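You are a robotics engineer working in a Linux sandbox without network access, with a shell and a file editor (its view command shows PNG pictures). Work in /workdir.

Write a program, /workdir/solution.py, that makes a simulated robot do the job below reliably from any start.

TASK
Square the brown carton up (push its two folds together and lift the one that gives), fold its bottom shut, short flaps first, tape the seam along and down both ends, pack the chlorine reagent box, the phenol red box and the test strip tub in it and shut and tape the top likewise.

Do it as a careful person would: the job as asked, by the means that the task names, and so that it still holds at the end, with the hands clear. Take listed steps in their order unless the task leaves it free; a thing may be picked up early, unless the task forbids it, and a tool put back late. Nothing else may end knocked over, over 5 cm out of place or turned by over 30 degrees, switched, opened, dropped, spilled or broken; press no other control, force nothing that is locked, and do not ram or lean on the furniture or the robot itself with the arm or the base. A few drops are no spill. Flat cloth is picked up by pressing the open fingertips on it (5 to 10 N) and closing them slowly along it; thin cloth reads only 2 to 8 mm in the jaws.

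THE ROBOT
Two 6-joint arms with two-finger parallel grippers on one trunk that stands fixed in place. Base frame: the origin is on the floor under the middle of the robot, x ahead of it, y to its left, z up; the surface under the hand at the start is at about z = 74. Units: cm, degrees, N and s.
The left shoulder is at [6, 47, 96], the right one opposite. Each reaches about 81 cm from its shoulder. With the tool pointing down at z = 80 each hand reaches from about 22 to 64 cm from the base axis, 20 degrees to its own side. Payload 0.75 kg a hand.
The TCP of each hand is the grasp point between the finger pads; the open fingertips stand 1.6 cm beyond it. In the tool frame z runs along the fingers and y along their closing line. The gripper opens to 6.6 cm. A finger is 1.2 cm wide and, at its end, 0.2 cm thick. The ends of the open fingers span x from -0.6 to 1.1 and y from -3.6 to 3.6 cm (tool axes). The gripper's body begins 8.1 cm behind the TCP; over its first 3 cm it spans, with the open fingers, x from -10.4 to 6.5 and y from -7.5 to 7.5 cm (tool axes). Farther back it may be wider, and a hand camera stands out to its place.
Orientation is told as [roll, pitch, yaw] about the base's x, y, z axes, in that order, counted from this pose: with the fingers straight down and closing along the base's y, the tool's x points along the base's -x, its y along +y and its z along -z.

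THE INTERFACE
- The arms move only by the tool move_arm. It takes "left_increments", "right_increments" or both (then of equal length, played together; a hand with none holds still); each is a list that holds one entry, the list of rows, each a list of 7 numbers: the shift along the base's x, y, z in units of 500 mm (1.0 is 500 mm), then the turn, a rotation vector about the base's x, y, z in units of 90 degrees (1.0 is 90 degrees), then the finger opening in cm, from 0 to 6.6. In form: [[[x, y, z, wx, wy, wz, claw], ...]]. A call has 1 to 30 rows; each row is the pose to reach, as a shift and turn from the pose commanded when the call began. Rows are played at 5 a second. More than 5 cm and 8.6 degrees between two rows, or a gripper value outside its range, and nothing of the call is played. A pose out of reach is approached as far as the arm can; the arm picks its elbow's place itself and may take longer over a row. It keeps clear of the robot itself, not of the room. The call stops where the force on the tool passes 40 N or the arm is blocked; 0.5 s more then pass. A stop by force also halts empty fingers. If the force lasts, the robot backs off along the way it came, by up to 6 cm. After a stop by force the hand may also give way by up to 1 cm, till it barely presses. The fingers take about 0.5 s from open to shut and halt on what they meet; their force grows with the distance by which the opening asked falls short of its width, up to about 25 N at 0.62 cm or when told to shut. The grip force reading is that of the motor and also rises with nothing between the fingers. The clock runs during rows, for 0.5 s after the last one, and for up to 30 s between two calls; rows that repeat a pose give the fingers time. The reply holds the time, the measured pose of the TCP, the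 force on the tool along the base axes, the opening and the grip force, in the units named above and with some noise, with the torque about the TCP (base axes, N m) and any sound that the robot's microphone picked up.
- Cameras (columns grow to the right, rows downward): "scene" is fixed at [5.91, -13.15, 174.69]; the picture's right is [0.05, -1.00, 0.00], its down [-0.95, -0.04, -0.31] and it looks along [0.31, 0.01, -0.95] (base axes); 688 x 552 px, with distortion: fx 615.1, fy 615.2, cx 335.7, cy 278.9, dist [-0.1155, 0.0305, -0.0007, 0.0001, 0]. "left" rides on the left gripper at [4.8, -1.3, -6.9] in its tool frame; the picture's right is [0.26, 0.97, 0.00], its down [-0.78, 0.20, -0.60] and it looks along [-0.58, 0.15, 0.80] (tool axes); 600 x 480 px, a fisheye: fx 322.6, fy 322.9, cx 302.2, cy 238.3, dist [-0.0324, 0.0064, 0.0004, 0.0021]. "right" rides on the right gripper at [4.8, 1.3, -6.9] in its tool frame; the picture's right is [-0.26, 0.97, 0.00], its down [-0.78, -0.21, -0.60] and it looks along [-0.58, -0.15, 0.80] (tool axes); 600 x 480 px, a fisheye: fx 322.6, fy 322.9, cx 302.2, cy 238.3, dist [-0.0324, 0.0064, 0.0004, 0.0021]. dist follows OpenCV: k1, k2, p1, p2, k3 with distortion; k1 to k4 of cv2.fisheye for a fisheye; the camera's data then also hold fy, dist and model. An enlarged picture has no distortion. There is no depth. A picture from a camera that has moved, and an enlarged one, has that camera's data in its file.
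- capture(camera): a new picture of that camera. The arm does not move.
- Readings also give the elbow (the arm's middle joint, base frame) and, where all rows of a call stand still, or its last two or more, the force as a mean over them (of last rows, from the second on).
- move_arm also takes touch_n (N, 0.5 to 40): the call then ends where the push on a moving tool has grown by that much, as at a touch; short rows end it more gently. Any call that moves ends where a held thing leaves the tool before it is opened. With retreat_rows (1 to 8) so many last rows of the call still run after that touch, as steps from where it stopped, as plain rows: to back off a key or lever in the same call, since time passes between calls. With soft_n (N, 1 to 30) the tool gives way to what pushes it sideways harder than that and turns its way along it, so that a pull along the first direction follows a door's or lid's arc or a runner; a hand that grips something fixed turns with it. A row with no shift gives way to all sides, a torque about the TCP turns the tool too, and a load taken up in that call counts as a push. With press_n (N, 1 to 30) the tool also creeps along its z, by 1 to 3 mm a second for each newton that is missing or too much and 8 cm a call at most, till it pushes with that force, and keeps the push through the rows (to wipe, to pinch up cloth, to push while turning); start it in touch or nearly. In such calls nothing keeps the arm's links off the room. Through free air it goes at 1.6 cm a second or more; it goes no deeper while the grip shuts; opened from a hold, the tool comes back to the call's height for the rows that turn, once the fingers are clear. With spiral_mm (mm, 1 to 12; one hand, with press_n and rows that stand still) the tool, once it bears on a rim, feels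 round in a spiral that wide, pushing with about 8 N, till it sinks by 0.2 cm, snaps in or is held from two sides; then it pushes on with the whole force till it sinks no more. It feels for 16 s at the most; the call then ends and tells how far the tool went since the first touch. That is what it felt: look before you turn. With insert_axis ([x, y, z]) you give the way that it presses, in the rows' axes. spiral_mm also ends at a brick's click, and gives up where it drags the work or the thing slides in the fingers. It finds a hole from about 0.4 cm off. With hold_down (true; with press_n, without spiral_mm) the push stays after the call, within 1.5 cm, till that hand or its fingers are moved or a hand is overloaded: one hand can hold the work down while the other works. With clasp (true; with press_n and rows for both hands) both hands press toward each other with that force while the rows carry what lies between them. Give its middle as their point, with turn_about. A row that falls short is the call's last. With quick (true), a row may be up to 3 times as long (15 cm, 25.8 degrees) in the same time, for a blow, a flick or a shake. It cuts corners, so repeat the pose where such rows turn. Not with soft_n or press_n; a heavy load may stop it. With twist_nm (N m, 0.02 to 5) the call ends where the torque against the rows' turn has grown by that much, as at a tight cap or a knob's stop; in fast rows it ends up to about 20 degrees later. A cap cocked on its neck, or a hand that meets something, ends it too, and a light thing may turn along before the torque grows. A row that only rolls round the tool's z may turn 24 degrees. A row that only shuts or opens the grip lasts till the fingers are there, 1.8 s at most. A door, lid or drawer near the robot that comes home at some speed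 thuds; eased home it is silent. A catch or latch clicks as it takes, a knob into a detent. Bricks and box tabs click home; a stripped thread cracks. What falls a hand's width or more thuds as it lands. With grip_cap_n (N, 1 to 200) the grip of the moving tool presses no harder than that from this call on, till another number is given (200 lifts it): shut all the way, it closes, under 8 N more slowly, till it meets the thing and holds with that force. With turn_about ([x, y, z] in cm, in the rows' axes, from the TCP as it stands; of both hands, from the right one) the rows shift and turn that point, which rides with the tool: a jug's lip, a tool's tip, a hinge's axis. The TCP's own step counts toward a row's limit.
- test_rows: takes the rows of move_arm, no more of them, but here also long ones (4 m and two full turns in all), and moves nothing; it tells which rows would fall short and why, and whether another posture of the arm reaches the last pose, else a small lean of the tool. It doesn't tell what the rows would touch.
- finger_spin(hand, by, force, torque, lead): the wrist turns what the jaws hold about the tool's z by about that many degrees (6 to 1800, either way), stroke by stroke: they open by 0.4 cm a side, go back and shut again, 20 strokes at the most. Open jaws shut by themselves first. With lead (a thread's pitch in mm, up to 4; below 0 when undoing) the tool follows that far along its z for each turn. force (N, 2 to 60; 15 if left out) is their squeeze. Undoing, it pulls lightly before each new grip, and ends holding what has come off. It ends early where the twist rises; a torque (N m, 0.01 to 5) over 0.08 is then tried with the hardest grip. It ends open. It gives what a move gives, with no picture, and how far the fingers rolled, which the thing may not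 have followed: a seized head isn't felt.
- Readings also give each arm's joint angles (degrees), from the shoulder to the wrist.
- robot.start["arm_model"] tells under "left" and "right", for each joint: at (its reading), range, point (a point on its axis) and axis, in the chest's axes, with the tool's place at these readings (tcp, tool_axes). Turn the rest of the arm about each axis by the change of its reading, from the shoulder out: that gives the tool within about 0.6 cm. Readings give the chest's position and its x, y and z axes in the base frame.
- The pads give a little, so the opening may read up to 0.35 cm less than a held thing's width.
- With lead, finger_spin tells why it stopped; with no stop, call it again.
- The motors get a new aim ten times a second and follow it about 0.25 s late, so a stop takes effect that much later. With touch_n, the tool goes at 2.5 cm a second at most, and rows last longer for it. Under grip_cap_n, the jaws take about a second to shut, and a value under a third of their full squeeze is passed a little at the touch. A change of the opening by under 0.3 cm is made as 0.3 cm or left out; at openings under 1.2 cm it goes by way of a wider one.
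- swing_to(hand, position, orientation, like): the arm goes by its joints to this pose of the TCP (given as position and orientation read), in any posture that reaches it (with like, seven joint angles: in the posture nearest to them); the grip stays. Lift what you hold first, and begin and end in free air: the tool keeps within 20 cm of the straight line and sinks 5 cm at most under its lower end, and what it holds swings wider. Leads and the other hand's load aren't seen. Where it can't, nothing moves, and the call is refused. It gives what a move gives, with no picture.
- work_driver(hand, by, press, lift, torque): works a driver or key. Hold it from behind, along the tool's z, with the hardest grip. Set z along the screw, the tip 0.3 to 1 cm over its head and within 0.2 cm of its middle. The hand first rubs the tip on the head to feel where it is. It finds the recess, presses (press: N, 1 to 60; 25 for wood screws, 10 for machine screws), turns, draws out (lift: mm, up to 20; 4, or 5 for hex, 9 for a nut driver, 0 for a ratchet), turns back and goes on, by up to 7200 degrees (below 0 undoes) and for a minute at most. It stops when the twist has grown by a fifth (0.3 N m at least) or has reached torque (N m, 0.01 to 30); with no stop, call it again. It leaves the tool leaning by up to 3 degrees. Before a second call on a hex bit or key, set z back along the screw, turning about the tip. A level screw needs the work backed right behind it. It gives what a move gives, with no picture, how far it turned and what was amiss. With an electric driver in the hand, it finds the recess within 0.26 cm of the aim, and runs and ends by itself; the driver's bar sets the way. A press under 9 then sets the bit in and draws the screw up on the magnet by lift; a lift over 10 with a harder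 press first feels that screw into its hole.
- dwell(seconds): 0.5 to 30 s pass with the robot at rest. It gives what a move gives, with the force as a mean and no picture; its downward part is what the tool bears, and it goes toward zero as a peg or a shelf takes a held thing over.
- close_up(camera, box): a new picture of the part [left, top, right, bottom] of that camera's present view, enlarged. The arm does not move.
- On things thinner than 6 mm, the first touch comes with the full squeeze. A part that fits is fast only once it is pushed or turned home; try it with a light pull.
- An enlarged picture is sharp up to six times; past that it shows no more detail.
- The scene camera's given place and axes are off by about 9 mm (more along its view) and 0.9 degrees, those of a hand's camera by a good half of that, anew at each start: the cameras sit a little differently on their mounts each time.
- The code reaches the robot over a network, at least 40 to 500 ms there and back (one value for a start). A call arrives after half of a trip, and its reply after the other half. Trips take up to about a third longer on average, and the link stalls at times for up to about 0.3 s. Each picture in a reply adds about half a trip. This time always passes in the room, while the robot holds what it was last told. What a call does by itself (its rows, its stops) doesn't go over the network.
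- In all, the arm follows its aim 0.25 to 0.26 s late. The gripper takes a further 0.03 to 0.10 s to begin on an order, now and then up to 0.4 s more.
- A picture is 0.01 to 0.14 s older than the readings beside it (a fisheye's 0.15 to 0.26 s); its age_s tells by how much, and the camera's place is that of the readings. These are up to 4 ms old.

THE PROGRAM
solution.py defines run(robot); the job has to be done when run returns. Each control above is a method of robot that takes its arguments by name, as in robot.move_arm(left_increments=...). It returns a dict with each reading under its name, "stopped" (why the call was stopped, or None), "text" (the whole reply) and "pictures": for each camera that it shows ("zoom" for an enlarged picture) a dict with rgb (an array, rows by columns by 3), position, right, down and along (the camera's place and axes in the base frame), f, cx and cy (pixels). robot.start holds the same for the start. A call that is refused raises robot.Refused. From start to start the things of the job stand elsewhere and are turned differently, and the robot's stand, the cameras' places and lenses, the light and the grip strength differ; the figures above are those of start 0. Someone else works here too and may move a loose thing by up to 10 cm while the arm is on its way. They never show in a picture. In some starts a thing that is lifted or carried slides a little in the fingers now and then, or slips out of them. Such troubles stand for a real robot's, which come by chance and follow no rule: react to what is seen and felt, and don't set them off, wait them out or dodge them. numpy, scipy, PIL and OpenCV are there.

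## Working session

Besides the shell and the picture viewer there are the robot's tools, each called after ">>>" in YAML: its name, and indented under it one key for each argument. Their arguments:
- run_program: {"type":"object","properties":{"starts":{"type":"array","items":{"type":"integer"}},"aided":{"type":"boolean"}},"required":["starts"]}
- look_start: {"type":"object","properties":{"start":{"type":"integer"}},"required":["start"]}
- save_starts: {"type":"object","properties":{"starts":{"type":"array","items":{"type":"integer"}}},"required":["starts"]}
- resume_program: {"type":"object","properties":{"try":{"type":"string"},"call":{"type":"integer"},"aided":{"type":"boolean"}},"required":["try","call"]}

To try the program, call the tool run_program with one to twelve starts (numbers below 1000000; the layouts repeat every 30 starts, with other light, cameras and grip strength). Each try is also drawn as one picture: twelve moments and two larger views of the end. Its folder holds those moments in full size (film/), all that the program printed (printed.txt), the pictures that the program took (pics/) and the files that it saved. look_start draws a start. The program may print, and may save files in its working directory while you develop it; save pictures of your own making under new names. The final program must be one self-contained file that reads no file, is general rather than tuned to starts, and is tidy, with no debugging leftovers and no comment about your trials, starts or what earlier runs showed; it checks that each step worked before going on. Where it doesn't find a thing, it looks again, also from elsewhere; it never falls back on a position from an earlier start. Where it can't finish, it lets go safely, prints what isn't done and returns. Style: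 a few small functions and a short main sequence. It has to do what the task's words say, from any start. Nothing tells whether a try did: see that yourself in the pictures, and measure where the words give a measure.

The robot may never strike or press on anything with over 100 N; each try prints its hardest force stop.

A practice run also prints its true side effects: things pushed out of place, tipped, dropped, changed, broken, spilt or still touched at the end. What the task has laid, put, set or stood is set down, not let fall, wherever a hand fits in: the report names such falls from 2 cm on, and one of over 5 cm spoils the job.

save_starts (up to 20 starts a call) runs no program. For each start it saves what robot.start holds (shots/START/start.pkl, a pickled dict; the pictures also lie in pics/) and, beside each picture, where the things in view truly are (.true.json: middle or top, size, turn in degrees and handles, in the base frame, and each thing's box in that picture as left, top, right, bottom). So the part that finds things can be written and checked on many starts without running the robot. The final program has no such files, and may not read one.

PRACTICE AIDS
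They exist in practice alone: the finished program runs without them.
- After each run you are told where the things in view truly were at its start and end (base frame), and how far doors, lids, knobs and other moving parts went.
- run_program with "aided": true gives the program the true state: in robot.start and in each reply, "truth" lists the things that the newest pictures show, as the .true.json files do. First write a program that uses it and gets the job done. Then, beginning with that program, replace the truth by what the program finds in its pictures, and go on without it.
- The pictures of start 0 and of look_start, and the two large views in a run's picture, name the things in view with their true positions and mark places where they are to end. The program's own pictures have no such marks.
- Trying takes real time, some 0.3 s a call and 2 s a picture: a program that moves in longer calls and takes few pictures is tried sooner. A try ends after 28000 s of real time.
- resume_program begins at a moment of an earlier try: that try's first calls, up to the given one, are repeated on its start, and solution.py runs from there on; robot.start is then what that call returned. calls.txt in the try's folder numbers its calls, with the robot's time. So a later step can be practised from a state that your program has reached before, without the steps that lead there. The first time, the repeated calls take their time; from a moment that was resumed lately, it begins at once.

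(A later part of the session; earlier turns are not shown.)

```bash
cd /workdir && sed -n 1,420p job.py
```

```text
# ---------------------------------------------------------------- common moves

WORK = vec(40, -2, 84)
SHUT_TIP, LOWER_TIP = vec(0.2, 0, 1.6), vec(0.2, -3.4, 1.6)
BODY = box((-10.4, -7.5, -14), (6.5, 7.5, -8.1))  # of the gripper, in the tool's frame
LEANS = [(0, 25), (0, 55), (35, 10), (0, -5)]  # forward and inward, of a hand that looks at the table
NEAR_LEANS = [(-30, 25), (-30, -10), (-25, 50)]  # near the robot few of those have room


def leaning(arm, angle):
    """The fingers down, closing along y and leaning towards the other arm."""
    return rot(X, -arm.side * angle) @ DOWN


def fits(arm, pose):
    """Whether the TCP can take this pose with the gripper clear of the table, the robot's base and the shoulder."""
    x, y, z = point(pose, BODY).T
    apart = np.hypot(x - arm.shoulder[0], y - arm.shoulder[1])
    return arm.reaches(pose) and ((z > TABLE + 2) & ((x > 19.5) | (z > 84.2)) & (apart > 15)).all()


def aimed(arm, target, axes, distance):
    """The pose from which a hand's camera sees a target clear of the fingers."""
    sight = axes @ unit([-0.25, 0.08 * arm.side, 1])
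    return target - sight * distance - axes @ vec(4.8, -1.3 * arm.side, -6.9), axes


def set_hand(arm, opening, tip=ZERO):
    arm.grip, arm.tip = opening, tip


def rise(rig, *arms, height=103):
    """Take the hands straight up, as far as they reach."""
    routes = {}
    for arm in arms:
        poses = [raised(arm.aim, lift) for lift in np.arange(0, height - arm.aim[0][2], 1)]
        routes[arm] = [arm.aim, *filter(arm.reaches, poses)][-1:]
    rig.move(routes, push=dict.fromkeys(arms, ZERO))


def withdraw(rig, *arms):
    """Take empty hands up and to the places from where they watch the work."""
    rise(rig, *arms)
    for arm in arms:
        set_hand(arm, OPEN)
    rig.swing({arm: aimed(arm, WORK, leaning(arm, 48), 46) for arm in arms}, hold=2)
    for arm in arms:
        arm.resync()


def watch(rig, thing, afresh=False):
    withdraw(rig, *rig.arms)
    thing.find(rig.look(*rig.arms), afresh)


def check_stayed(rig, thing, *arms):
    if not thing.stayed(rig.look(*arms)):
        raise Trouble(f"the {thing.name} was moved")


def hover(rig, thing, goals, height):
    """Bring the tips over their goals, make sure that the thing is still there, and lower them nearly."""
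    rig.swing({arm: raised(goal, height) for arm, goal in goals.items()}, hold=2)
    check_stayed(rig, thing, *rig.free)
    rig.move({arm: [raised(goal, 1.5)] for arm, goal in goals.items()}, hold=1)
    rig.settle(*goals)


def survey(rig, arm, place, leans, known=(), distance=38):
    """Pictures of a place on the table with the hand leaning forward and inward, the known things left out."""
    views = []
    for forward, inward in leans:
        pose = aimed(arm, vec(*place, TABLE), rot(Y, -forward) @ leaning(arm, inward), distance)
        if fits(arm, pose):
            rig.swing({arm: pose}, hold=2)
            views += rig.look(arm)
    for view, other in product(views, known):
        view.ignore(other)
    return views


def search(rig, arm, thing, places, known=()):
    """Look for a thing from one place after another, and then at it from all sides."""
    for lean, place in product(LEANS, [thing.x[:2]] * int(thing.x[:2].any()) + places):
        with suppress(Trouble):
            thing.make_out(survey(rig, arm, place, [lean], known))
            leans = LEANS + NEAR_LEANS if thing.x[0] < 32 else LEANS
            return thing.make_out(survey(rig, arm, thing.x[:2], leans, known), afresh=True)
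    raise Trouble(f"the {thing.name} is nowhere to be seen")


# ---------------------------------------------------------------- getting ready

ARM_ERRORS = vec(*[0.35] * 6, 0.6, 0.6, 0.6, 2, 2, 2, 0.5, 0.5, 0.5)
FLAT_STEPS = vec(2, 2, 8, 0)
SIGHTS = [(0, 0, -110), (-20, 60, -110), (20, 60, -110), (35, 60, -110), (20, 30, -55), (-20, 60, -55),
          (0, 60, 55), (-20, 30, 55), (0, 0, 55), (-20, 60, 110), (20, 30, 110), (35, 30, 110)]
SLOTS = vec((27, 16), (27, 26), (56, 26), (27, 18), (27, 24), (56, 28), (56, 24), (27, 21))  # clear of the work
ITEM_AREA = [(42, 16), (34, 24), (50, 4), (50, 28), (34, 2)]


def park(rig, *arms):
    for arm in arms:
        set_hand(arm, OPEN)
    rig.swing({arm: (vec(30, 52 * arm.side, 104), leaning(arm, 20)) for arm in arms}, hold=2)


def glimpse(rig, carton):
    """Find the flat carton roughly, with cameras that are not known yet."""
    park(rig, *rig.arms)
    for lean, arm in product(LEANS, rig.arms[::-1]):
        views = [view for y in (-30, -18, -6) for view in survey(rig, arm, (36, y), [lean], distance=46)]
        park(rig, arm)
        area, carton.x = climb(views, carton.model, carton.guesses(views, FLAT_STEPS)[0], FLAT_STEPS)
        if area > carton.area / 3:
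            return
    raise Trouble("the carton is nowhere to be seen")


def calibrate(rig, carton):
    """Learn where the cameras and the joints' zeros truly are from pictures of the flat carton."""
    glimpse(rig, carton)
    middle, views = point(carton.pose, carton.middle), []
    for arm in rig.arms:
        for forward, inward, roll in SIGHTS:
            axes = rot(Y, -forward) @ leaning(arm, inward) @ rot(Z, roll * arm.side)
            poses = [aimed(arm, middle, axes, distance) for distance in (30, 38, 46, 56)]
            for pose in [pose for pose in poses if pose[0][0] > 26 and pose[0][2] > 89 and fits(arm, pose)][:1]:
                rig.swing({arm: pose}, hold=2)
                views += rig.look(arm)
        park(rig, arm)

    def shape(x):
        rig.left.errors, rig.right.errors = np.split(x[3:], 2)
        return lying_shape([*x[:3], 2])

    for twist in (0, 20, -20, 40, -40):
        _, guess = climb(views, carton.model, vec(*carton.x[:2], carton.x[2] + twist, 2), FLAT_STEPS)
        x, support = fit(views, Model(shape, (CARD,), 0), np.r_[guess[:3], np.zeros(30)],
                         np.r_[5, 5, 8, ARM_ERRORS, ARM_ERRORS], (50, 40, 30, 30, 20, 20, 12, 12, 8, 5, 3, 3))
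        shape(x if support > 0.7 else 0 * x)
        if support > 0.7:
            carton.x = vec(*x[:3], 2)
            return
    raise Trouble("the pictures of the carton do not agree")


def reach_for(rig, arm, item, hold):
    """Bring the open fingers round an item; hold is the TCP's pose in the item's frame."""
    set_hand(arm, OPEN)
    rig.swing({arm: backed(item.at(*hold), 12)}, hold=2)
    if item.find(rig.look(arm)) > 2:
        raise Trouble(f"the {item.name} was moved")
    rig.go(arm, backed(item.at(*hold), 5), hold=1)
    rig.settle(arm)
    rig.go(arm, item.at(*hold), speed=1.5, hold=1)


def grip(rig, arm, item):
    rig.clench(arm, 0, item.squeeze)
    if not 1.5 < arm.width < item.width + 0.8:
        raise Trouble(f"the {item.name} is not in the hand")
    arm.held = item


@contextmanager
def holding(rig, arm, item, hold):
    """Pick an item up for some work. Where that fails, put it back."""
    reach_for(rig, arm, item, hold)
    grip(rig, arm, item)
    try:
        yield
    except Trouble:
        if arm.held:
            rise(rig, arm)
            rig.swing({arm: raised(item.at(*hold), 16)}, speed=3)
            put(rig, arm, item, hold, item.pose)
        raise


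def put(rig, arm, item, hold, place):
    """Lower the item in the hand onto its place and let go."""
    pose = within(place, *hold)
    rig.go(arm, raised(pose, 2), hold=1)
    rig.settle(arm)
    rig.go(arm, pose, speed=1, hold=1)
    rig.clench(arm, min(OPEN, item.width + 1.6))
    item.x = vec(*place[0][:2], heading(place[1][:, 0]))


def ways_to_move(arm, item, spots, things):
    """The grips, most upright first, that take an item to one of the free spots, and its pose there."""
    outward, room = unit((item.pose[0] - arm.shoulder) * (1, 1, 0)), vec(item.length / 2 + 1, 4.6)
    free = [spot for spot in spots if all(thing.clears(spot, room) for thing in things if thing is not item)]
    if item.round:
        item.x[2] = heading(outward)
    yaws = arm.side * vec(-30, -60, -90) if item.round else (0, 180)
    for tilt, flip, spot, yaw in product(range(0, 56, 5), (0, 180), free, yaws):
        lean = rot(np.cross(outward, Z) @ item.pose[1], tilt)
        hold, place = (Z * (item.height - 0.4), lean @ rot(Z, flip) @ DOWN), on_table(*spot, yaw)
        ends = item.at(*hold), within(place, *hold)
        if abs(arm.solve(ends[1])[5]) < 120 and all(
                fits(arm, pose) and arm.reaches(raised(pose, 6), backed(pose, 12)) for pose in ends):
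            yield arm, item, hold, place


def clear_table(rig, carton, items):
    """Set the items aside, each in a slot and lengthwise. What the left hand cannot reach, the right one passes."""
    for item in items:
        search(rig, rig.left, item, ITEM_AREA, [carton])
    for _ in range(7):
        loose, things = [item for item in items if not item.stowed()], [carton, *items]
        if not loose:
            return
        ways = chain(*[ways_to_move(rig.left, item, SLOTS, things) for item in loose],
                     *[ways_to_move(rig.right, item, item.x[:2] + vec((-8, 8), (-3, 9), (-11, 3)), things)
                       for item in loose])
        for arm, item, hold, place in islice(ways, 1):
            park(rig, rig.left if arm is rig.right else rig.right)
            with holding(rig, arm, item, hold):
                rig.shift(arm, Z * 6)
                rig.swing({arm: raised(within(place, *hold), 6)}, speed=3)
                put(rig, arm, item, hold, place)
            set_hand(arm, OPEN)
            rig.go(arm, backed(arm.aim, 12), hold=2)
            item.find(rig.look(arm))
    raise Trouble("the items cannot be set aside")


def slide(rig, carton, spots, stations):
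    """Press fingertips on these spots of the flat carton and lead it through the stations."""
    for arm in spots:
        set_hand(arm, 0, SHUT_TIP)
    hover(rig, carton, {arm: carton.at((*spot, 0.8), DOWN) for arm, spot in spots.items()}, 8)
    for arm in spots:
        rig.bear(arm, -Z * 6, 3)
    rig.move({arm: [within(on_table(*x), (*spot, arm.aim[0][2] - TABLE), DOWN) for x in stations]
              for arm, spot in spots.items()}, speed=1.2, hold=2)


def drag(rig, carton):
    """Slide the flat carton to where both hands can work on it. At first only the right one may reach it."""
    goal = vec(44.2, -1, -2)
    for _ in range(6):
        watch(rig, carton)
        x = carton.x[:3]
        if (np.abs(goal - x) < (1.1, 2, 5)).all():
            return
        end = goal + np.clip(goal - x, (-0.3, -0.8, -2), (0.3, 0.8, 2))  # the fingers trail
        stations = (end[0], min(x[1], end[1]), end[2]), end
        if rig.left.reaches(*[within(on_table(*place), (-4, 9, 11), DOWN) for place in (x, *stations)]):
            slide(rig, carton, {rig.left: (-4, 9), rig.right: (0, -14)}, stations)
        else:
            slide(rig, carton, {rig.right: (0, -6.5)}, [x + Y * max(3, -6 - x[1])])
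    raise Trouble("the carton does not slide into place")


# ---------------------------------------------------------------- squaring up

def loosen(rig, carton):
    """Pin the lower layer and lift the right fold, so that the carton no longer lies dead flat."""
    left, right = rig.arms
    for arm in rig.arms:
        set_hand(arm, OPEN, LOWER_TIP)
    hover(rig, carton, {left: carton.at((-13.8, 4, 0), rot(Y, -35) @ rot(Z, -90) @ DOWN),
                        right: carton.at((-8.5, -28, 0), leaning(right, 42))}, 10)
    across, along, _ = carton.pose[1].T
    for arm in rig.arms:
        rig.bear(arm, -Z * 3, 3)
        rig.shift(arm, Z * (0.6 if arm is left else 0.2), push=ZERO, hold=1)
        rig.settle(arm)
    rig.shift(left, across * 2, speed=0.5, hold=1)
    rig.bear(left, -Z * 6, 2)
    rig.shift(right, along * 2.4, push=along * 6, speed=0.5, hold=1)
    start, axes = right.aim
    arc = [(start + (along * (1 - cos(angle)) + Z * sin(angle)) * 15, axes) for angle in (0, 10, 20, 30)]
    rig.go(right, *arc, speed=1, hold=10)
    rig.go(right, *arc[::-1], (start - along * 3.5 + Z * 0.5, axes), push=ZERO, speed=1.5)
    rig.shift(left, Z * 1.2 - across * 0.6, Z * 6 - across, push=ZERO)


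def stop_left_fold(rig, carton, ready):
    """Set the left fingers against the left fold, and bring the right ones to the pose that is given."""
    set_hand(rig.left, 0, SHUT_TIP)
    hover(rig, carton, {rig.left: carton.at((0, 13, 0), leaning(rig.left, 45)), rig.right: raised(ready, -1.5)}, 8)
    rig.bear(rig.left, -Z * 3, 3)
    rig.shift(rig.left, Z * 0.35, push=ZERO)
    rig.shift(rig.left, carton.pose[1] @ (0, -1.3, 0), speed=0.5)
    rig.shift(rig.left, -Z * 0.35, push=-Z * 3)


def clear_left_fold(rig, carton):
    rig.shift(rig.left, carton.pose[1] @ (0, 2, 3), carton.pose[1] @ (0, 12, 14), push=ZERO)


def push_folds(rig, carton):
    """Push the two folds together, and lift the right one as it gives."""
    def finger(angle, out=0):
        place = vec(0, -9.7 - out - 15.2 * cos(angle), max(0.9, 15.2 * sin(angle) - 1.2))
        return carton.at(place, DOWN)

    set_hand(rig.right, 0, SHUT_TIP)
    stop_left_fold(rig, carton, finger(carton.x[3], 3))
    rig.go(rig.right, *map(finger, np.linspace(carton.x[3], 80, 12)), speed=0.8, hold=1)
    rig.wait(4)
    rig.go(rig.right, *[finger(angle, out) for angle, out in ((70, 0.5), (55, 1.5), (45, 3), (45, 8))], speed=1.5)
    clear_left_fold(rig, carton)
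    carton.x[3] = 35


def overbend(rig, carton, farthest):
    """Take the right fold between the fingers and lead it past square, for it springs back."""
    def corner(angle, radius):
        place = vec(0, -10.5 - radius * cos(angle), 0.35 + radius * sin(angle))
        return carton.at(place, leaning(right, 90 - max(42, angle / 2 + 5)))

    right, first = rig.right, min(carton.x[3], 88)
    set_hand(right, 2.4)
    stop_left_fold(rig, carton, backed(corner(first, 15.6), 4))
    rig.go(right, *[corner(angle, 15.4) for angle in np.linspace(first, 88, 7)], corner(88, 15), speed=1)
    clear_left_fold(rig, carton)
    rig.go(right, *[corner(angle, 15.2) for angle in np.linspace(95, farthest, 6)], speed=1, hold=1)
    rig.wait(5)
    rig.go(right, *[corner(angle, 15.8) for angle in np.linspace(farthest, 85, 6)], speed=1.5)
    rig.go(right, backed(right.aim, 5))
    carton.x[3] = 88


def square(rig, carton):
    farthest = 128
    for _ in range(9):
        watch(rig, carton, afresh=True)
        carton.x[3] = abs(carton.x[3])
        if carton.x[3] > 76:
            return
        if carton.x[3] < 5.5:
            drag(rig, carton)
            loosen(rig, carton)
        elif carton.x[3] < 28:
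            push_folds(rig, carton)
        else:
            overbend(rig, carton, farthest)
            farthest = min(farthest + 5, 135)
    raise Trouble("the carton does not stay square")


# ---------------------------------------------------------------- turning the carton

ON_FLAPS, ON_BOTTOM = 17.7, 10.5  # the heights of the upper hinges
ACROSS, ALONG, TURNED = vec(39, 0, 0), vec(36.5, -7, 80), vec(37, -2, -90)  # the places where it is worked on


def clasping(arm, angle, dip):
    """The fingers towards the other hand, rolled about y. At a great dip their slippery shells would touch first."""
    return rot(X, arm.side * dip) @ rot(Y, angle) @ np.column_stack([-Z, X * arm.side, -Y * arm.side])


def clasp(rig, carton, hand, station, force):
    """Press the carton between both hands; hand(arm, *station, out) is a hand's pose so far out from it."""
    rig.swing({arm: raised(hand(arm, *station, 9), 10) for arm in rig.arms})
    hover(rig, carton, {arm: hand(arm, *station, 9) for arm in rig.arms}, 1.5)
    rig.both(hand, [(*station, 3), (*station, 0.8)], speed=1.5)
    rig.both(hand, [station], push={arm: -Y * arm.side * force for arm in rig.arms}, hold=2)


def unclasp(rig, hand, station):
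    rig.both(hand, [(*station, 1)], push=dict.fromkeys(rig.arms, ZERO))
    rig.both(hand, [(*station, 5)], speed=1.5)


def roll(rig, carton, half, force, start, end):
    """Clasp the carton between the fingertips of both hands, lift it, roll it about y and set it down.

    start and end hold the point between the hands, the yaw, the roll and the dip of the fingers.
    """
    def hand(arm, x, y, z, yaw, angle, dip, out=0):
        return within((vec(x, y, z), rot(Z, yaw)), Y * arm.side * (half + out), clasping(arm, angle, dip))

    def check_clasp():
        if (rig.right.error - rig.left.error)[1] > force / 7:
            raise Trouble("the carton is not between the hands")

    clasp(rig, carton, hand, start, force)
    check_clasp()
    aloft = np.linspace(start, end, 13)
    aloft[:, 2] = TABLE + 19.5
    rig.both(hand, aloft[:1], speed=0.8)
    check_clasp()
    rig.both(hand, aloft[1:], speed=1.5)
    check_clasp()
    rig.both(hand, [end], speed=0.8, hold=2)
    unclasp(rig, hand, end)


def true_up(rig, carton):
    """Clasp the end walls between the open fingertips and twist them square, for a skewed carton jams its flaps."""
    def hand(arm, x, y, yaw, angle, out=0):
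        axes = rot(Z, angle - 90) @ clasping(arm, 180, 5)
        return within(on_table(x, y, yaw), (0, arm.side * (11.35 + out), ON_FLAPS - 4.5), axes)

    beyond = 0
    for _ in range(4):
        watch(rig, carton)
        start, lack = carton.x[:4], 90 - carton.x[3]
        if abs(lack) < 3:
            return
        beyond += np.clip(lack, -6, 6)
        for arm in rig.arms:
            set_hand(arm, OPEN, SHUT_TIP)
        clasp(rig, carton, hand, start, 5)
        rig.both(hand, [(*ACROSS, 90 + beyond)], speed=0.4, hold=1)
        rig.wait(15)
        rig.both(hand, [(*ACROSS, 90)], speed=0.4, hold=1)
        unclasp(rig, hand, (*ACROSS, 90))
        carton.x[:4] = *ACROSS, 90
    raise Trouble("the carton does not stay square")
```

```bash
cd /workdir && sed -n 420,835p job.py; cat main.py
```

```text
def stand(rig, carton):
    """Stand the lying carton on its top flaps. The open right fingers keep it from swinging and from folding up."""
    if not carton.hinge:
        watch(rig, carton)
        set_hand(rig.left, 0, SHUT_TIP)
        set_hand(rig.right, OPEN, SHUT_TIP)
        start = (*point(carton.pose, (0, 0.1 - 4.5 * cos(carton.x[3]), 9.3)), carton.x[2], 90, 6)
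        roll(rig, carton, 11.35, 7, start, (ACROSS[0] + 1.45, ACROSS[1], TABLE + 12.55, 0, 180, 5))
        carton.stands(*ACROSS, ON_FLAPS)
    true_up(rig, carton)


def turn_over(rig, carton):
    """Stand the carton on its taped bottom."""
    watch(rig, carton)
    for arm in rig.arms:
        set_hand(arm, 0, SHUT_TIP)
    start = (*carton.x[:2], TABLE + 11.4, wrap(carton.x[2], 90), 180, 5)
    roll(rig, carton, 7.85, 8, start, (*TURNED[:2], TABLE + 6.7, 0, 0, 8))
    carton.stands(*TURNED, ON_BOTTOM)


def ways_to_swivel(rig, carton, stations):
    """For each hand and long flap, the hand's poses at as many of the stations as it reaches."""
    for arm, side in product(rig.arms[::1 if stations[3, 2] < -5 else -1], (-1, 1)):
        hold = vec(side * WIDTH / 2, 0, carton.hinge + FLAP - 1.7), leaning(arm, 12) @ rot(Z, -90 * arm.side)
        way = [within(on_table(*x), *hold) for x in stations]
        yield arm, list(takewhile(lambda pose: arm.reaches(pose, raised(pose, 5.5)), way))


def swivel(rig, carton, goal):
    """Take the carton by a long flap and bring it round to the goal."""
    for slack in (1, 1.2, 1.6, 2, 2.4):
        watch(rig, carton)
        if (np.abs(carton.x[:3] - goal) < slack * vec(1.2, 1.5, 4)).all():
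            return
        stations = np.linspace(carton.x[:3], goal, 7)
        arm, way = max(ways_to_swivel(rig, carton, stations), key=lambda choice: len(choice[1]))
        if not way:
            break
        set_hand(arm, 5)
        hover(rig, carton, {arm: way[0]}, 5.5)
        rig.go(arm, way[0], speed=1.5)
        rig.clench(arm, 0, 15)
        rig.go(arm, *[raised(pose, 0.6) for pose in way], way[-1], speed=1.5, hold=2)
        rig.clench(arm, 5)
        carton.x[:3] = stations[len(way) - 1]
    raise Trouble("the carton does not turn into place")


# ---------------------------------------------------------------- folding

def fold_short_flaps(rig, carton):
    """Bend both short flaps far down into the carton and hold them there, so that they come to rest level."""
    def finger(arm, inward, height):
        axes = leaning(arm, 5) @ rot(Z, -45 * arm.side)
        return carton.facing((0, arm.side * (LENGTH / 2 - inward), height - 0.4), axes)

    for _ in range(3):
        swivel(rig, carton, ACROSS)
        if min(carton.x[4:6]) > 55:
            return
        for arm in rig.arms:
            set_hand(arm, 0, SHUT_TIP)
        hover(rig, carton, {arm: finger(arm, -2.5, 4) for arm in rig.arms}, 10)
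        arc = [(4 * sin(angle), 4 * cos(angle)) for angle in range(-30, 121, 15)]
        rig.both(finger, [*arc, (2.6, -3.8), (2.2, -4.4)], speed=1, hold=1)
        rig.wait(25)
        rig.both(finger, [(3.5, -3), (3, 4), (0, 10)], speed=1.5)
        carton.x[4:6] = 88
    raise Trouble("the short flaps do not stay down")


def fold_long_flaps(rig, carton):
    """Bend the long flaps down one after the other, each against the other hand, and hold them there."""
    def finger(arm, *places):
        inward, height = places[arm is rig.left]
        return carton.facing((0, arm.side * (7.85 - inward), 0.2 + height), leaning(arm, 45))

    arc = [(0.3, 4.6), (1.5, 4.5), (3, 4.3), (4.3, 3.8), (5, 2.8), (5, 1.5), (4.7, 0.2)]
    brace = [0.3, 1, 1.7, 2, 1.7, 1, 0.3]
    swivel(rig, carton, ALONG)
    for _ in range(3):
        if min(carton.x[6:]) > 30:
            return
        for arm in rig.arms:
            set_hand(arm, OPEN, vec(0.2, -3.3 * arm.side, 1.6))
        start = (-2.5, 4.6), (-2.5, 3)
        hover(rig, carton, {arm: finger(arm, *start) for arm in rig.arms}, 10)
        rig.both(finger, [start, *[(place, (more, 3)) for place, more in zip(arc, brace)],
                          *[((4.7 + more, 0.2), place) for place, more in zip(arc, brace)]], speed=0.7, hold=1)
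        rig.wait(25)
        rig.both(finger, [(place, place) for place in ((3.5, 2), (2, 5), (-4, 9))], speed=1.5)
        carton.x[6:] = 48
        watch(rig, carton)
    raise Trouble("the long flaps do not stay down")


# ---------------------------------------------------------------- taping

GUN_AREA = [(40, -52), (46, -62), (34, -42)]
GRASP = vec(-5, -1.75, 2.4)  # in the gun's frame
UPRIGHT = np.column_stack([-Z, X, -Y])  # the gun's axes at work
FLIPPED = rot(Z, 180) @ DOWN  # the hand's axes on the gun, its camera towards the nose
CARRY, CLEARING = vec(38, -50, 101), vec(44, -54)  # where there is room to turn it in the air and on the table
PITCH = 48  # of the hand to the gun, which pivots between the pads till its handle rests on the gripper
HOLDING = 21  # the force with which the left hand holds the carton down
# The roller gives to the right. The aim to the left of the seam at the far end (1), on top and at the near end (-1):
ASIDE = {1: 1.0, 0: 1.3, -1: 1.4}
DETOURS = 0, 0.6, -0.6  # added to that aim, in turn from pass to pass


def roller_tip(aside):
    return (ROLLER + Z * aside - GRASP) @ rot(Y, -PITCH) @ FLIPPED


def roller(carton, place, lean):
    """The pose of the right hand's tip that puts the gun's roller at this place of the carton."""
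    return carton.facing(place, rot(Y, -lean) @ UPRIGHT @ rot(Y, -PITCH) @ FLIPPED)


def carried(arm, pose):
    """The pose at the carrying place for which the wrist is turned as for this one."""
    return CARRY, rot(Z, heading(CARRY - arm.shoulder) - heading(pose[0] - arm.shoulder)) @ pose[1]


def ways_to_right(arm, gun):
    """The grips on the standing gun's handle, and the hand's poses that turn it in the clearing and tip it over."""
    yaw, pitch = gun.x[2:]
    turns = [wrap(goal - yaw) + more for goal in (30, 0, 60) for more in (0, -360, 360)]
    for lean, by, flip in product((0, -15, 15, -30), sorted(turns, key=abs)[:6], (0, 180)):
        hold = vec(-7, -1.75, 2.85), rot(X, 90) @ rot(Y, pitch + lean) @ rot(Z, flip) @ DOWN
        there, turned = (*CLEARING, yaw, pitch), (*CLEARING, yaw + by, pitch)
        stations = *np.linspace(gun.x, there, 5)[1:], *np.linspace(there, turned, 19)
        way = [raised(within(on_roll(x), *hold), 2) for x in stations]
        way += [within(on_roll(turned, tipped), *hold) for tipped in (0, 25, 50)]
        if arm.reaches(backed(gun.at(*hold), 12), gun.at(*hold), *way, backed(way[-1], 12)):
            yield hold, way


def right_gun(rig, gun):
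    """Lead the gun that stands on its roll into the open, and lay it on its plate."""
    arm = rig.right
    for hold, way in islice(ways_to_right(arm, gun), 1):
        reach_for(rig, arm, gun, hold)
        grip(rig, arm, gun)
        rig.go(arm, *way, speed=1, hold=1)
        rig.clench(arm, OPEN)
        rig.go(arm, backed(arm.aim, 12), speed=1)
        gun.x[:2] = CLEARING - (0, 7)
    withdraw(rig, arm)


def take_gun(rig, gun):
    """Take the gun by the front of its handle, at a height that is felt from the table."""
    arm = rig.right
    search(rig, arm, gun, GUN_AREA)
    if gun.standing:
        right_gun(rig, gun)
        search(rig, arm, gun, GUN_AREA)
    set_hand(arm, OPEN)
    holds = [(GRASP - X * 1.5, rot(Z, twist) @ FLIPPED) for twist in (0, 4, -4, 8, -8, 12, -12)]
    holds = [hold for hold in holds if arm.reaches(gun.at(*hold))]
    if gun.standing or not holds:
        raise Trouble("the tape gun cannot be taken as it lies")
    reach_for(rig, arm, gun, max(holds, key=lambda hold: abs(arm.solve(gun.at(*hold))[5]) < 168))
    rig.bear(arm, -Z * 3, 3)
    rig.shift(arm, Z * 0.9, gun.pose[1][:, 0] * 2.5, push=ZERO, speed=1.5, hold=1)
    rig.settle(arm)
    grip(rig, arm, gun)
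    gun.home = gun.home or arm.pose
    arm.load, arm.load_at = Z * 4.4, vec(5, -2.5, 4)


def over_home(home, ahead, height, lean=0):
    """The hand's pose ahead of the one in which the gun lies on the table and above it, leaning back."""
    return within(home, (ahead, 0, -height), rot(Y, lean))


def lift_gun(rig, gun):
    arm, start = rig.right, rig.right.aim
    rig.go(arm, over_home(start, 1, 6), over_home(start, 2, 20, 20), speed=1.5)
    rig.swing({arm: carried(arm, start)}, speed=2.5)


def return_gun(rig, gun):
    """Lay the gun down where it was taken. Its nose comes down first."""
    arm = rig.right
    rise(rig, *rig.arms, height=98)
    arm.tip = ZERO
    rig.swing({arm: (CARRY, DOWN)}, speed=2.5)
    rig.swing({arm: carried(arm, gun.home)}, speed=2.5)
    rig.swing({arm: over_home(gun.home, 2, 18, 20)}, speed=2.5, hold=3)
    rig.go(arm, over_home(gun.home, 2.8, 10, 20), over_home(gun.home, 0.8, 5, 10), speed=0.8)
    arm.load = ZERO
    rig.go(arm, over_home(gun.home, -0.7, 1.5), over_home(gun.home, -0.7, 0), speed=0.8, hold=2)
    rig.clench(arm, OPEN)
    gun.home = None
    rig.go(arm, backed(arm.aim, 12), hold=2)


@contextmanager
def wielding(rig, gun):
    """Take the gun up for some work, and lay it back whether that succeeds or not."""
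    take_gun(rig, gun)
    try:
        lift_gun(rig, gun)
        yield
    finally:
        if rig.right.held:
            return_gun(rig, gun)


def hold_shut(rig, carton):
    """Press the long flaps down at the near end, a finger of the left hand on each."""
    def fingers(height):
        return carton.facing((-8, 0, height), rot(Y, -20) @ rot(Z, 180) @ DOWN)

    arm = rig.left
    set_hand(arm, OPEN, SHUT_TIP)
    hover(rig, carton, {arm: fingers(5)}, 3)
    for opening, height in ((OPEN, 4), (5.6, 3), (4.8, 1.8), (4.8, 0.8)):
        arm.grip = opening if min(carton.x[6:]) < 75 else OPEN  # on an earlier strip the fingers would slide
        rig.go(arm, fingers(height), speed=0.6)
    rig.bear(arm, -Z * HOLDING, 3)


def bring_gun(rig, carton):
    """Take the gun round the right side of the carton, towards its far end."""
    arm = rig.right
    rig.swing({arm: (CARRY, DOWN)}, speed=2.5)
    set_hand(arm, 0, roller_tip(DETOURS[carton.passes % len(DETOURS)]))
    rig.swing({arm: roller(carton, (8, -20, -1), 5)}, speed=2.5)
    rig.clench(arm, 0, 10)  # held loosely, the gun sinks till its handle rests
    rig.clench(arm, 0)
    rig.go(arm, roller(carton, (14.5, -13, -4), 9), speed=1.5)


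def clear_gun(rig, carton):
    """Take the gun up and off to the right, and only then let go of the flaps."""
    (left, right), (middle, axes) = rig.arms, carton.facing(ZERO, np.eye(3))
    along, across, height = (right.aim[0] - middle) @ axes
    out = [(point((middle, axes), (1.12 * along, across, z)), right.aim[1]) for z in (height + 0.5, 4.5)]
    rig.go(right, *out, roller(carton, (along / 2, -18, 6), 15), push=ZERO, speed=2)
    rig.shift(left, Z * 6, Y * 10 + Z, push=ZERO)


def roll_wall(rig, carton, end, force, stations):
    """Roll over the far (1) or the near (-1) end wall, through these heights and leans of the roller.

    Gives what was heard on the way to the wall, and then to each of them.
    """
    def wall(off, height, lean):
        return roller(carton, (end * (12.7 + off), ASIDE[end], height), lean)

    (left, right), out = rig.arms, carton.facing(ZERO, np.eye(3))[1][:, 0] * end
    for off in (1.2, 2, 2.8):
        rig.go(right, wall(off, *stations[0]), speed=1, hold=1)
        if right.error[2] < 0.4:  # or else the gun's nose hangs on the edge
            break
    depth, heard = force * (0.26 if end > 0 else 0.1), [rig.listen()]  # the gun gives in the fingers
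    for station in stations:
        rig.move({right: [wall(-depth, *station)], left: [left.aim]},
                 push={right: -out * force, left: out * 3 - Z * HOLDING}, speed=0.4, hold=2)
        heard.append(rig.listen())
    rig.move({right: [wall(0.3, *stations[-1])], left: [left.aim]}, push={right: ZERO, left: -Z * HOLDING}, speed=0.5)
    return heard


def tape_far_end(rig, carton):
    """Begin the strip halfway down the far wall. Where the roller leaves the bottom's strip, the tape snaps first."""
    rig.go(rig.right, roller(carton, (14.5, ASIDE[1], -5), 9), speed=1.5, hold=1)
    rig.settle(rig.right)
    *_, low, high = roll_wall(rig, carton, 1, 8.5, [(-5.5, -2), (-2.5, 2), (0, 5)])
    if low[-1:] != ["rip"] or "snap" in high or ("snap" not in low and carton.hinge == ON_BOTTOM):
        raise Trouble("the tape does not stick to the far end")


def tape_seam(rig, carton):
    """Roll the tape on along the seam, the left hand making way. Gives the roller's height there."""
    def seam(along, height, lean=11):
        return roller(carton, (along, ASIDE[0], height), lean)

    def finger(*place):
        return carton.facing(place, leaning(left, 45) @ rot(Z, 135))

    left, right = rig.arms
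    rig.go(right, seam(12.8, 2.6, 9), seam(11.6, 3.7), seam(9.2, 3.7), speed=0.6, hold=1)
    rig.bear(right, -Z * 8, 4)
    top = right.aim[0][2] - TABLE - carton.hinge
    rig.go(right, seam(1, top), speed=0.4, hold=1)
    rig.go(left, raised(left.aim, 3), finger(-8, 12, 5), push=ZERO)
    rig.go(right, seam(-10, top), speed=0.4, hold=1)
    carton.x[6:], left.grip = 90, 0
    rig.go(left, finger(5, 12, 5), finger(5, 3.5, 3), finger(5, 3.5, 1), speed=2)
    rig.bear(left, -Z * HOLDING, 3)
    rig.go(right, seam(-11.6, top), speed=0.4, hold=1)
    rig.go(right, seam(-11.6, top + 0.6), push=ZERO, speed=0.5)
    rig.go(right, seam(-12, top + 0.8, 50), seam(-13.6, top, 55), speed=1.2)
    heard = rig.listen()
    if len(heard) < 5 or "snap" in heard:
        raise Trouble("the tape does not stick to the seam")
    return top


def tape_near_end(rig, carton, top):
    """Carry the strip on down the near wall."""
    for force in (7.5, 8.5, 9):
        early, high, low = roll_wall(rig, carton, -1, force, [(top - 3.5, 57), (top - 6.6, 57)])
        heard = high or low[:1]
        if "snap" in early + heard:
            break
        if heard and rig.right.error[2] < 1.2:
            return
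    raise Trouble("the tape does not go on down the near end")


def lay_strip(rig, carton, gun):
    """Lay one strip up the far end, along the seam and down the near end."""
    hold_shut(rig, carton)
    bring_gun(rig, carton)
    try:
        carton.passes += 1
        tape_far_end(rig, carton)
        tape_near_end(rig, carton, tape_seam(rig, carton))
        carton.taped = True
    finally:
        clear_gun(rig, carton)


def tape(rig, carton, gun):
    """Tape the upper flaps shut. A gun that has slipped from the hand is brought back to its place."""
    watch(rig, carton)
    while gun.home or not carton.taped:
        with wielding(rig, gun):
            if not carton.taped:
                lay_strip(rig, carton, gun)
    watch(rig, carton, afresh=True)
    carton.taped = min(carton.x[6:]) > 75
    if not carton.taped:
        raise Trouble("the tape does not hold the flaps down")


# ---------------------------------------------------------------- packing

FLOOR = 0.75  # of the carton, over the table
SLANT = rot(Y, -26) @ DOWN  # at this lean the gripper fits between the long flaps


def filled(rig, carton):
    """Look into the carton. Gives the area, in square cm, that is bluer than its brown floor."""
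    arm = rig.left
    rig.swing({arm: aimed(arm, vec(*carton.x[:2] - (1, 0), TABLE + 4), rot(Y, 10) @ leaning(arm, 12), 27)}, hold=2)
    view, = rig.look(arm)
    floor = np.stack(np.meshgrid(np.arange(-7, 7, 0.5), np.arange(-10.5, 10.5, 0.5), 2), -1)[:, :, 0]
    blue = sample(view.colours[..., 2], view.project(point(carton.pose, floor)))
    return np.sum(blue > 2 * np.median(blue) + 0.025) / 4


def lower_in(rig, carton, item, stations):
    """Lower the item in the hand into the carton at the first of these places along it, and go on to the others.

    The gripper is nearly as long as the carton, so the item in the hand has to shove another to the end.
    """
    def inside(along, height, across=2.5):
        return carton.facing((along, -across, FLOOR + height - carton.hinge), rot(Z, -90) @ SLANT)

    arm = rig.left
    rig.shift(arm, Z * 23)
    rig.swing({arm: inside(0, 26, 3.3)}, speed=3, hold=2)
    check_stayed(rig, carton, rig.right)
    rig.settle(arm)
    rig.go(arm, inside(0, 9.5, 3.3), inside(stations[0], 8.5), speed=1.5, hold=1)
    rig.settle(arm)
    rig.go(arm, *[inside(along, 5) for along in stations], inside(stations[-1], max(item.nape + 0.3, 3.7)),
           speed=0.8, hold=2)
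    rig.clench(arm, item.width + 1)
    rig.go(arm, inside(stations[-1], 7), inside(0, 9.5, 3.3), inside(0, 21, 3.3), speed=2)


def pack(rig, carton, items, stations):
    """Pack the first of these items."""
    item = items[0]
    for _ in range(3):
        swivel(rig, carton, TURNED)
        area = filled(rig, carton)
        if area > carton.filled_before.get(item.name, np.inf) + 10:
            return
        clear_table(rig, carton, items)
        item.x[2] *= not item.round
        withdraw(rig, rig.right)
        spot = vec(max(0, item.length / 2 - 3.2), 0, item.nape)
        holds = [(rot(Z, flip) @ spot, rot(Z, flip) @ SLANT) for flip in (0, 180)]
        with holding(rig, rig.left, item, min(holds, key=lambda hold: abs(backed(item.at(*hold), 10)[0][0] - 41))):
            carton.filled_before[item.name] = area
            lower_in(rig, carton, item, stations)
    raise Trouble(f"the {item.name} is not in the carton")


def work(rig, carton, items, gun):
    return [("find the carton", calibrate, carton),
            ("set the items aside", clear_table, carton, items),
            ("slide the carton into place", drag, carton),
            ("square the carton up", square, carton),
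            ("stand the carton bottom up", stand, carton),
            ("fold the short bottom flaps", fold_short_flaps, carton),
            ("fold the long bottom flaps", fold_long_flaps, carton),
            ("tape the bottom", tape, carton, gun),
            ("turn the carton over", turn_over, carton),
            ("pack the chlorine reagent box", pack, carton, items, [-3]),
            ("pack the phenol red box", pack, carton, items[1:], [3, -3.4, 3.3]),
            ("pack the test strip tub", pack, carton, items[2:], [-2.4, -1.9]),
            ("fold the short top flaps", fold_short_flaps, carton),
            ("fold the long top flaps", fold_long_flaps, carton),
            ("tape the top", tape, carton, gun)]


def recover(rig):
    """Let go and get clear. What a hand still holds is first lowered till it rests."""
    for arm in rig.arms:
        arm.load = ZERO
        if arm.held:
            with suppress(Trouble):
                rig.bear(arm, -Z * 2, 35)
        with suppress(Trouble):
            rig.clench(arm, OPEN)
            rig.go(arm, backed(arm.aim, 2.5), push=ZERO)
    with suppress(Trouble):
        withdraw(rig, *rig.arms)


def attempt(rig, step, *things):
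    """Do a step, and begin it anew where it fails."""
    for remaining in reversed(range(6)):
        try:
            return step(rig, *things)
        except (Trouble, rig.robot.Refused):
            recover(rig)
            if not remaining:
                raise


def run(robot):
    rig = Rig(robot)
    steps = work(rig, Carton(), contents(), Gun())
    for i, (_, step, *things) in enumerate(steps):
        try:
            attempt(rig, step, *things)
        except (Trouble, robot.Refused) as trouble:
            print(f"Stopped, because {trouble}. Not done:", "; ".join(name for name, *_ in steps[i:]))
            return
```

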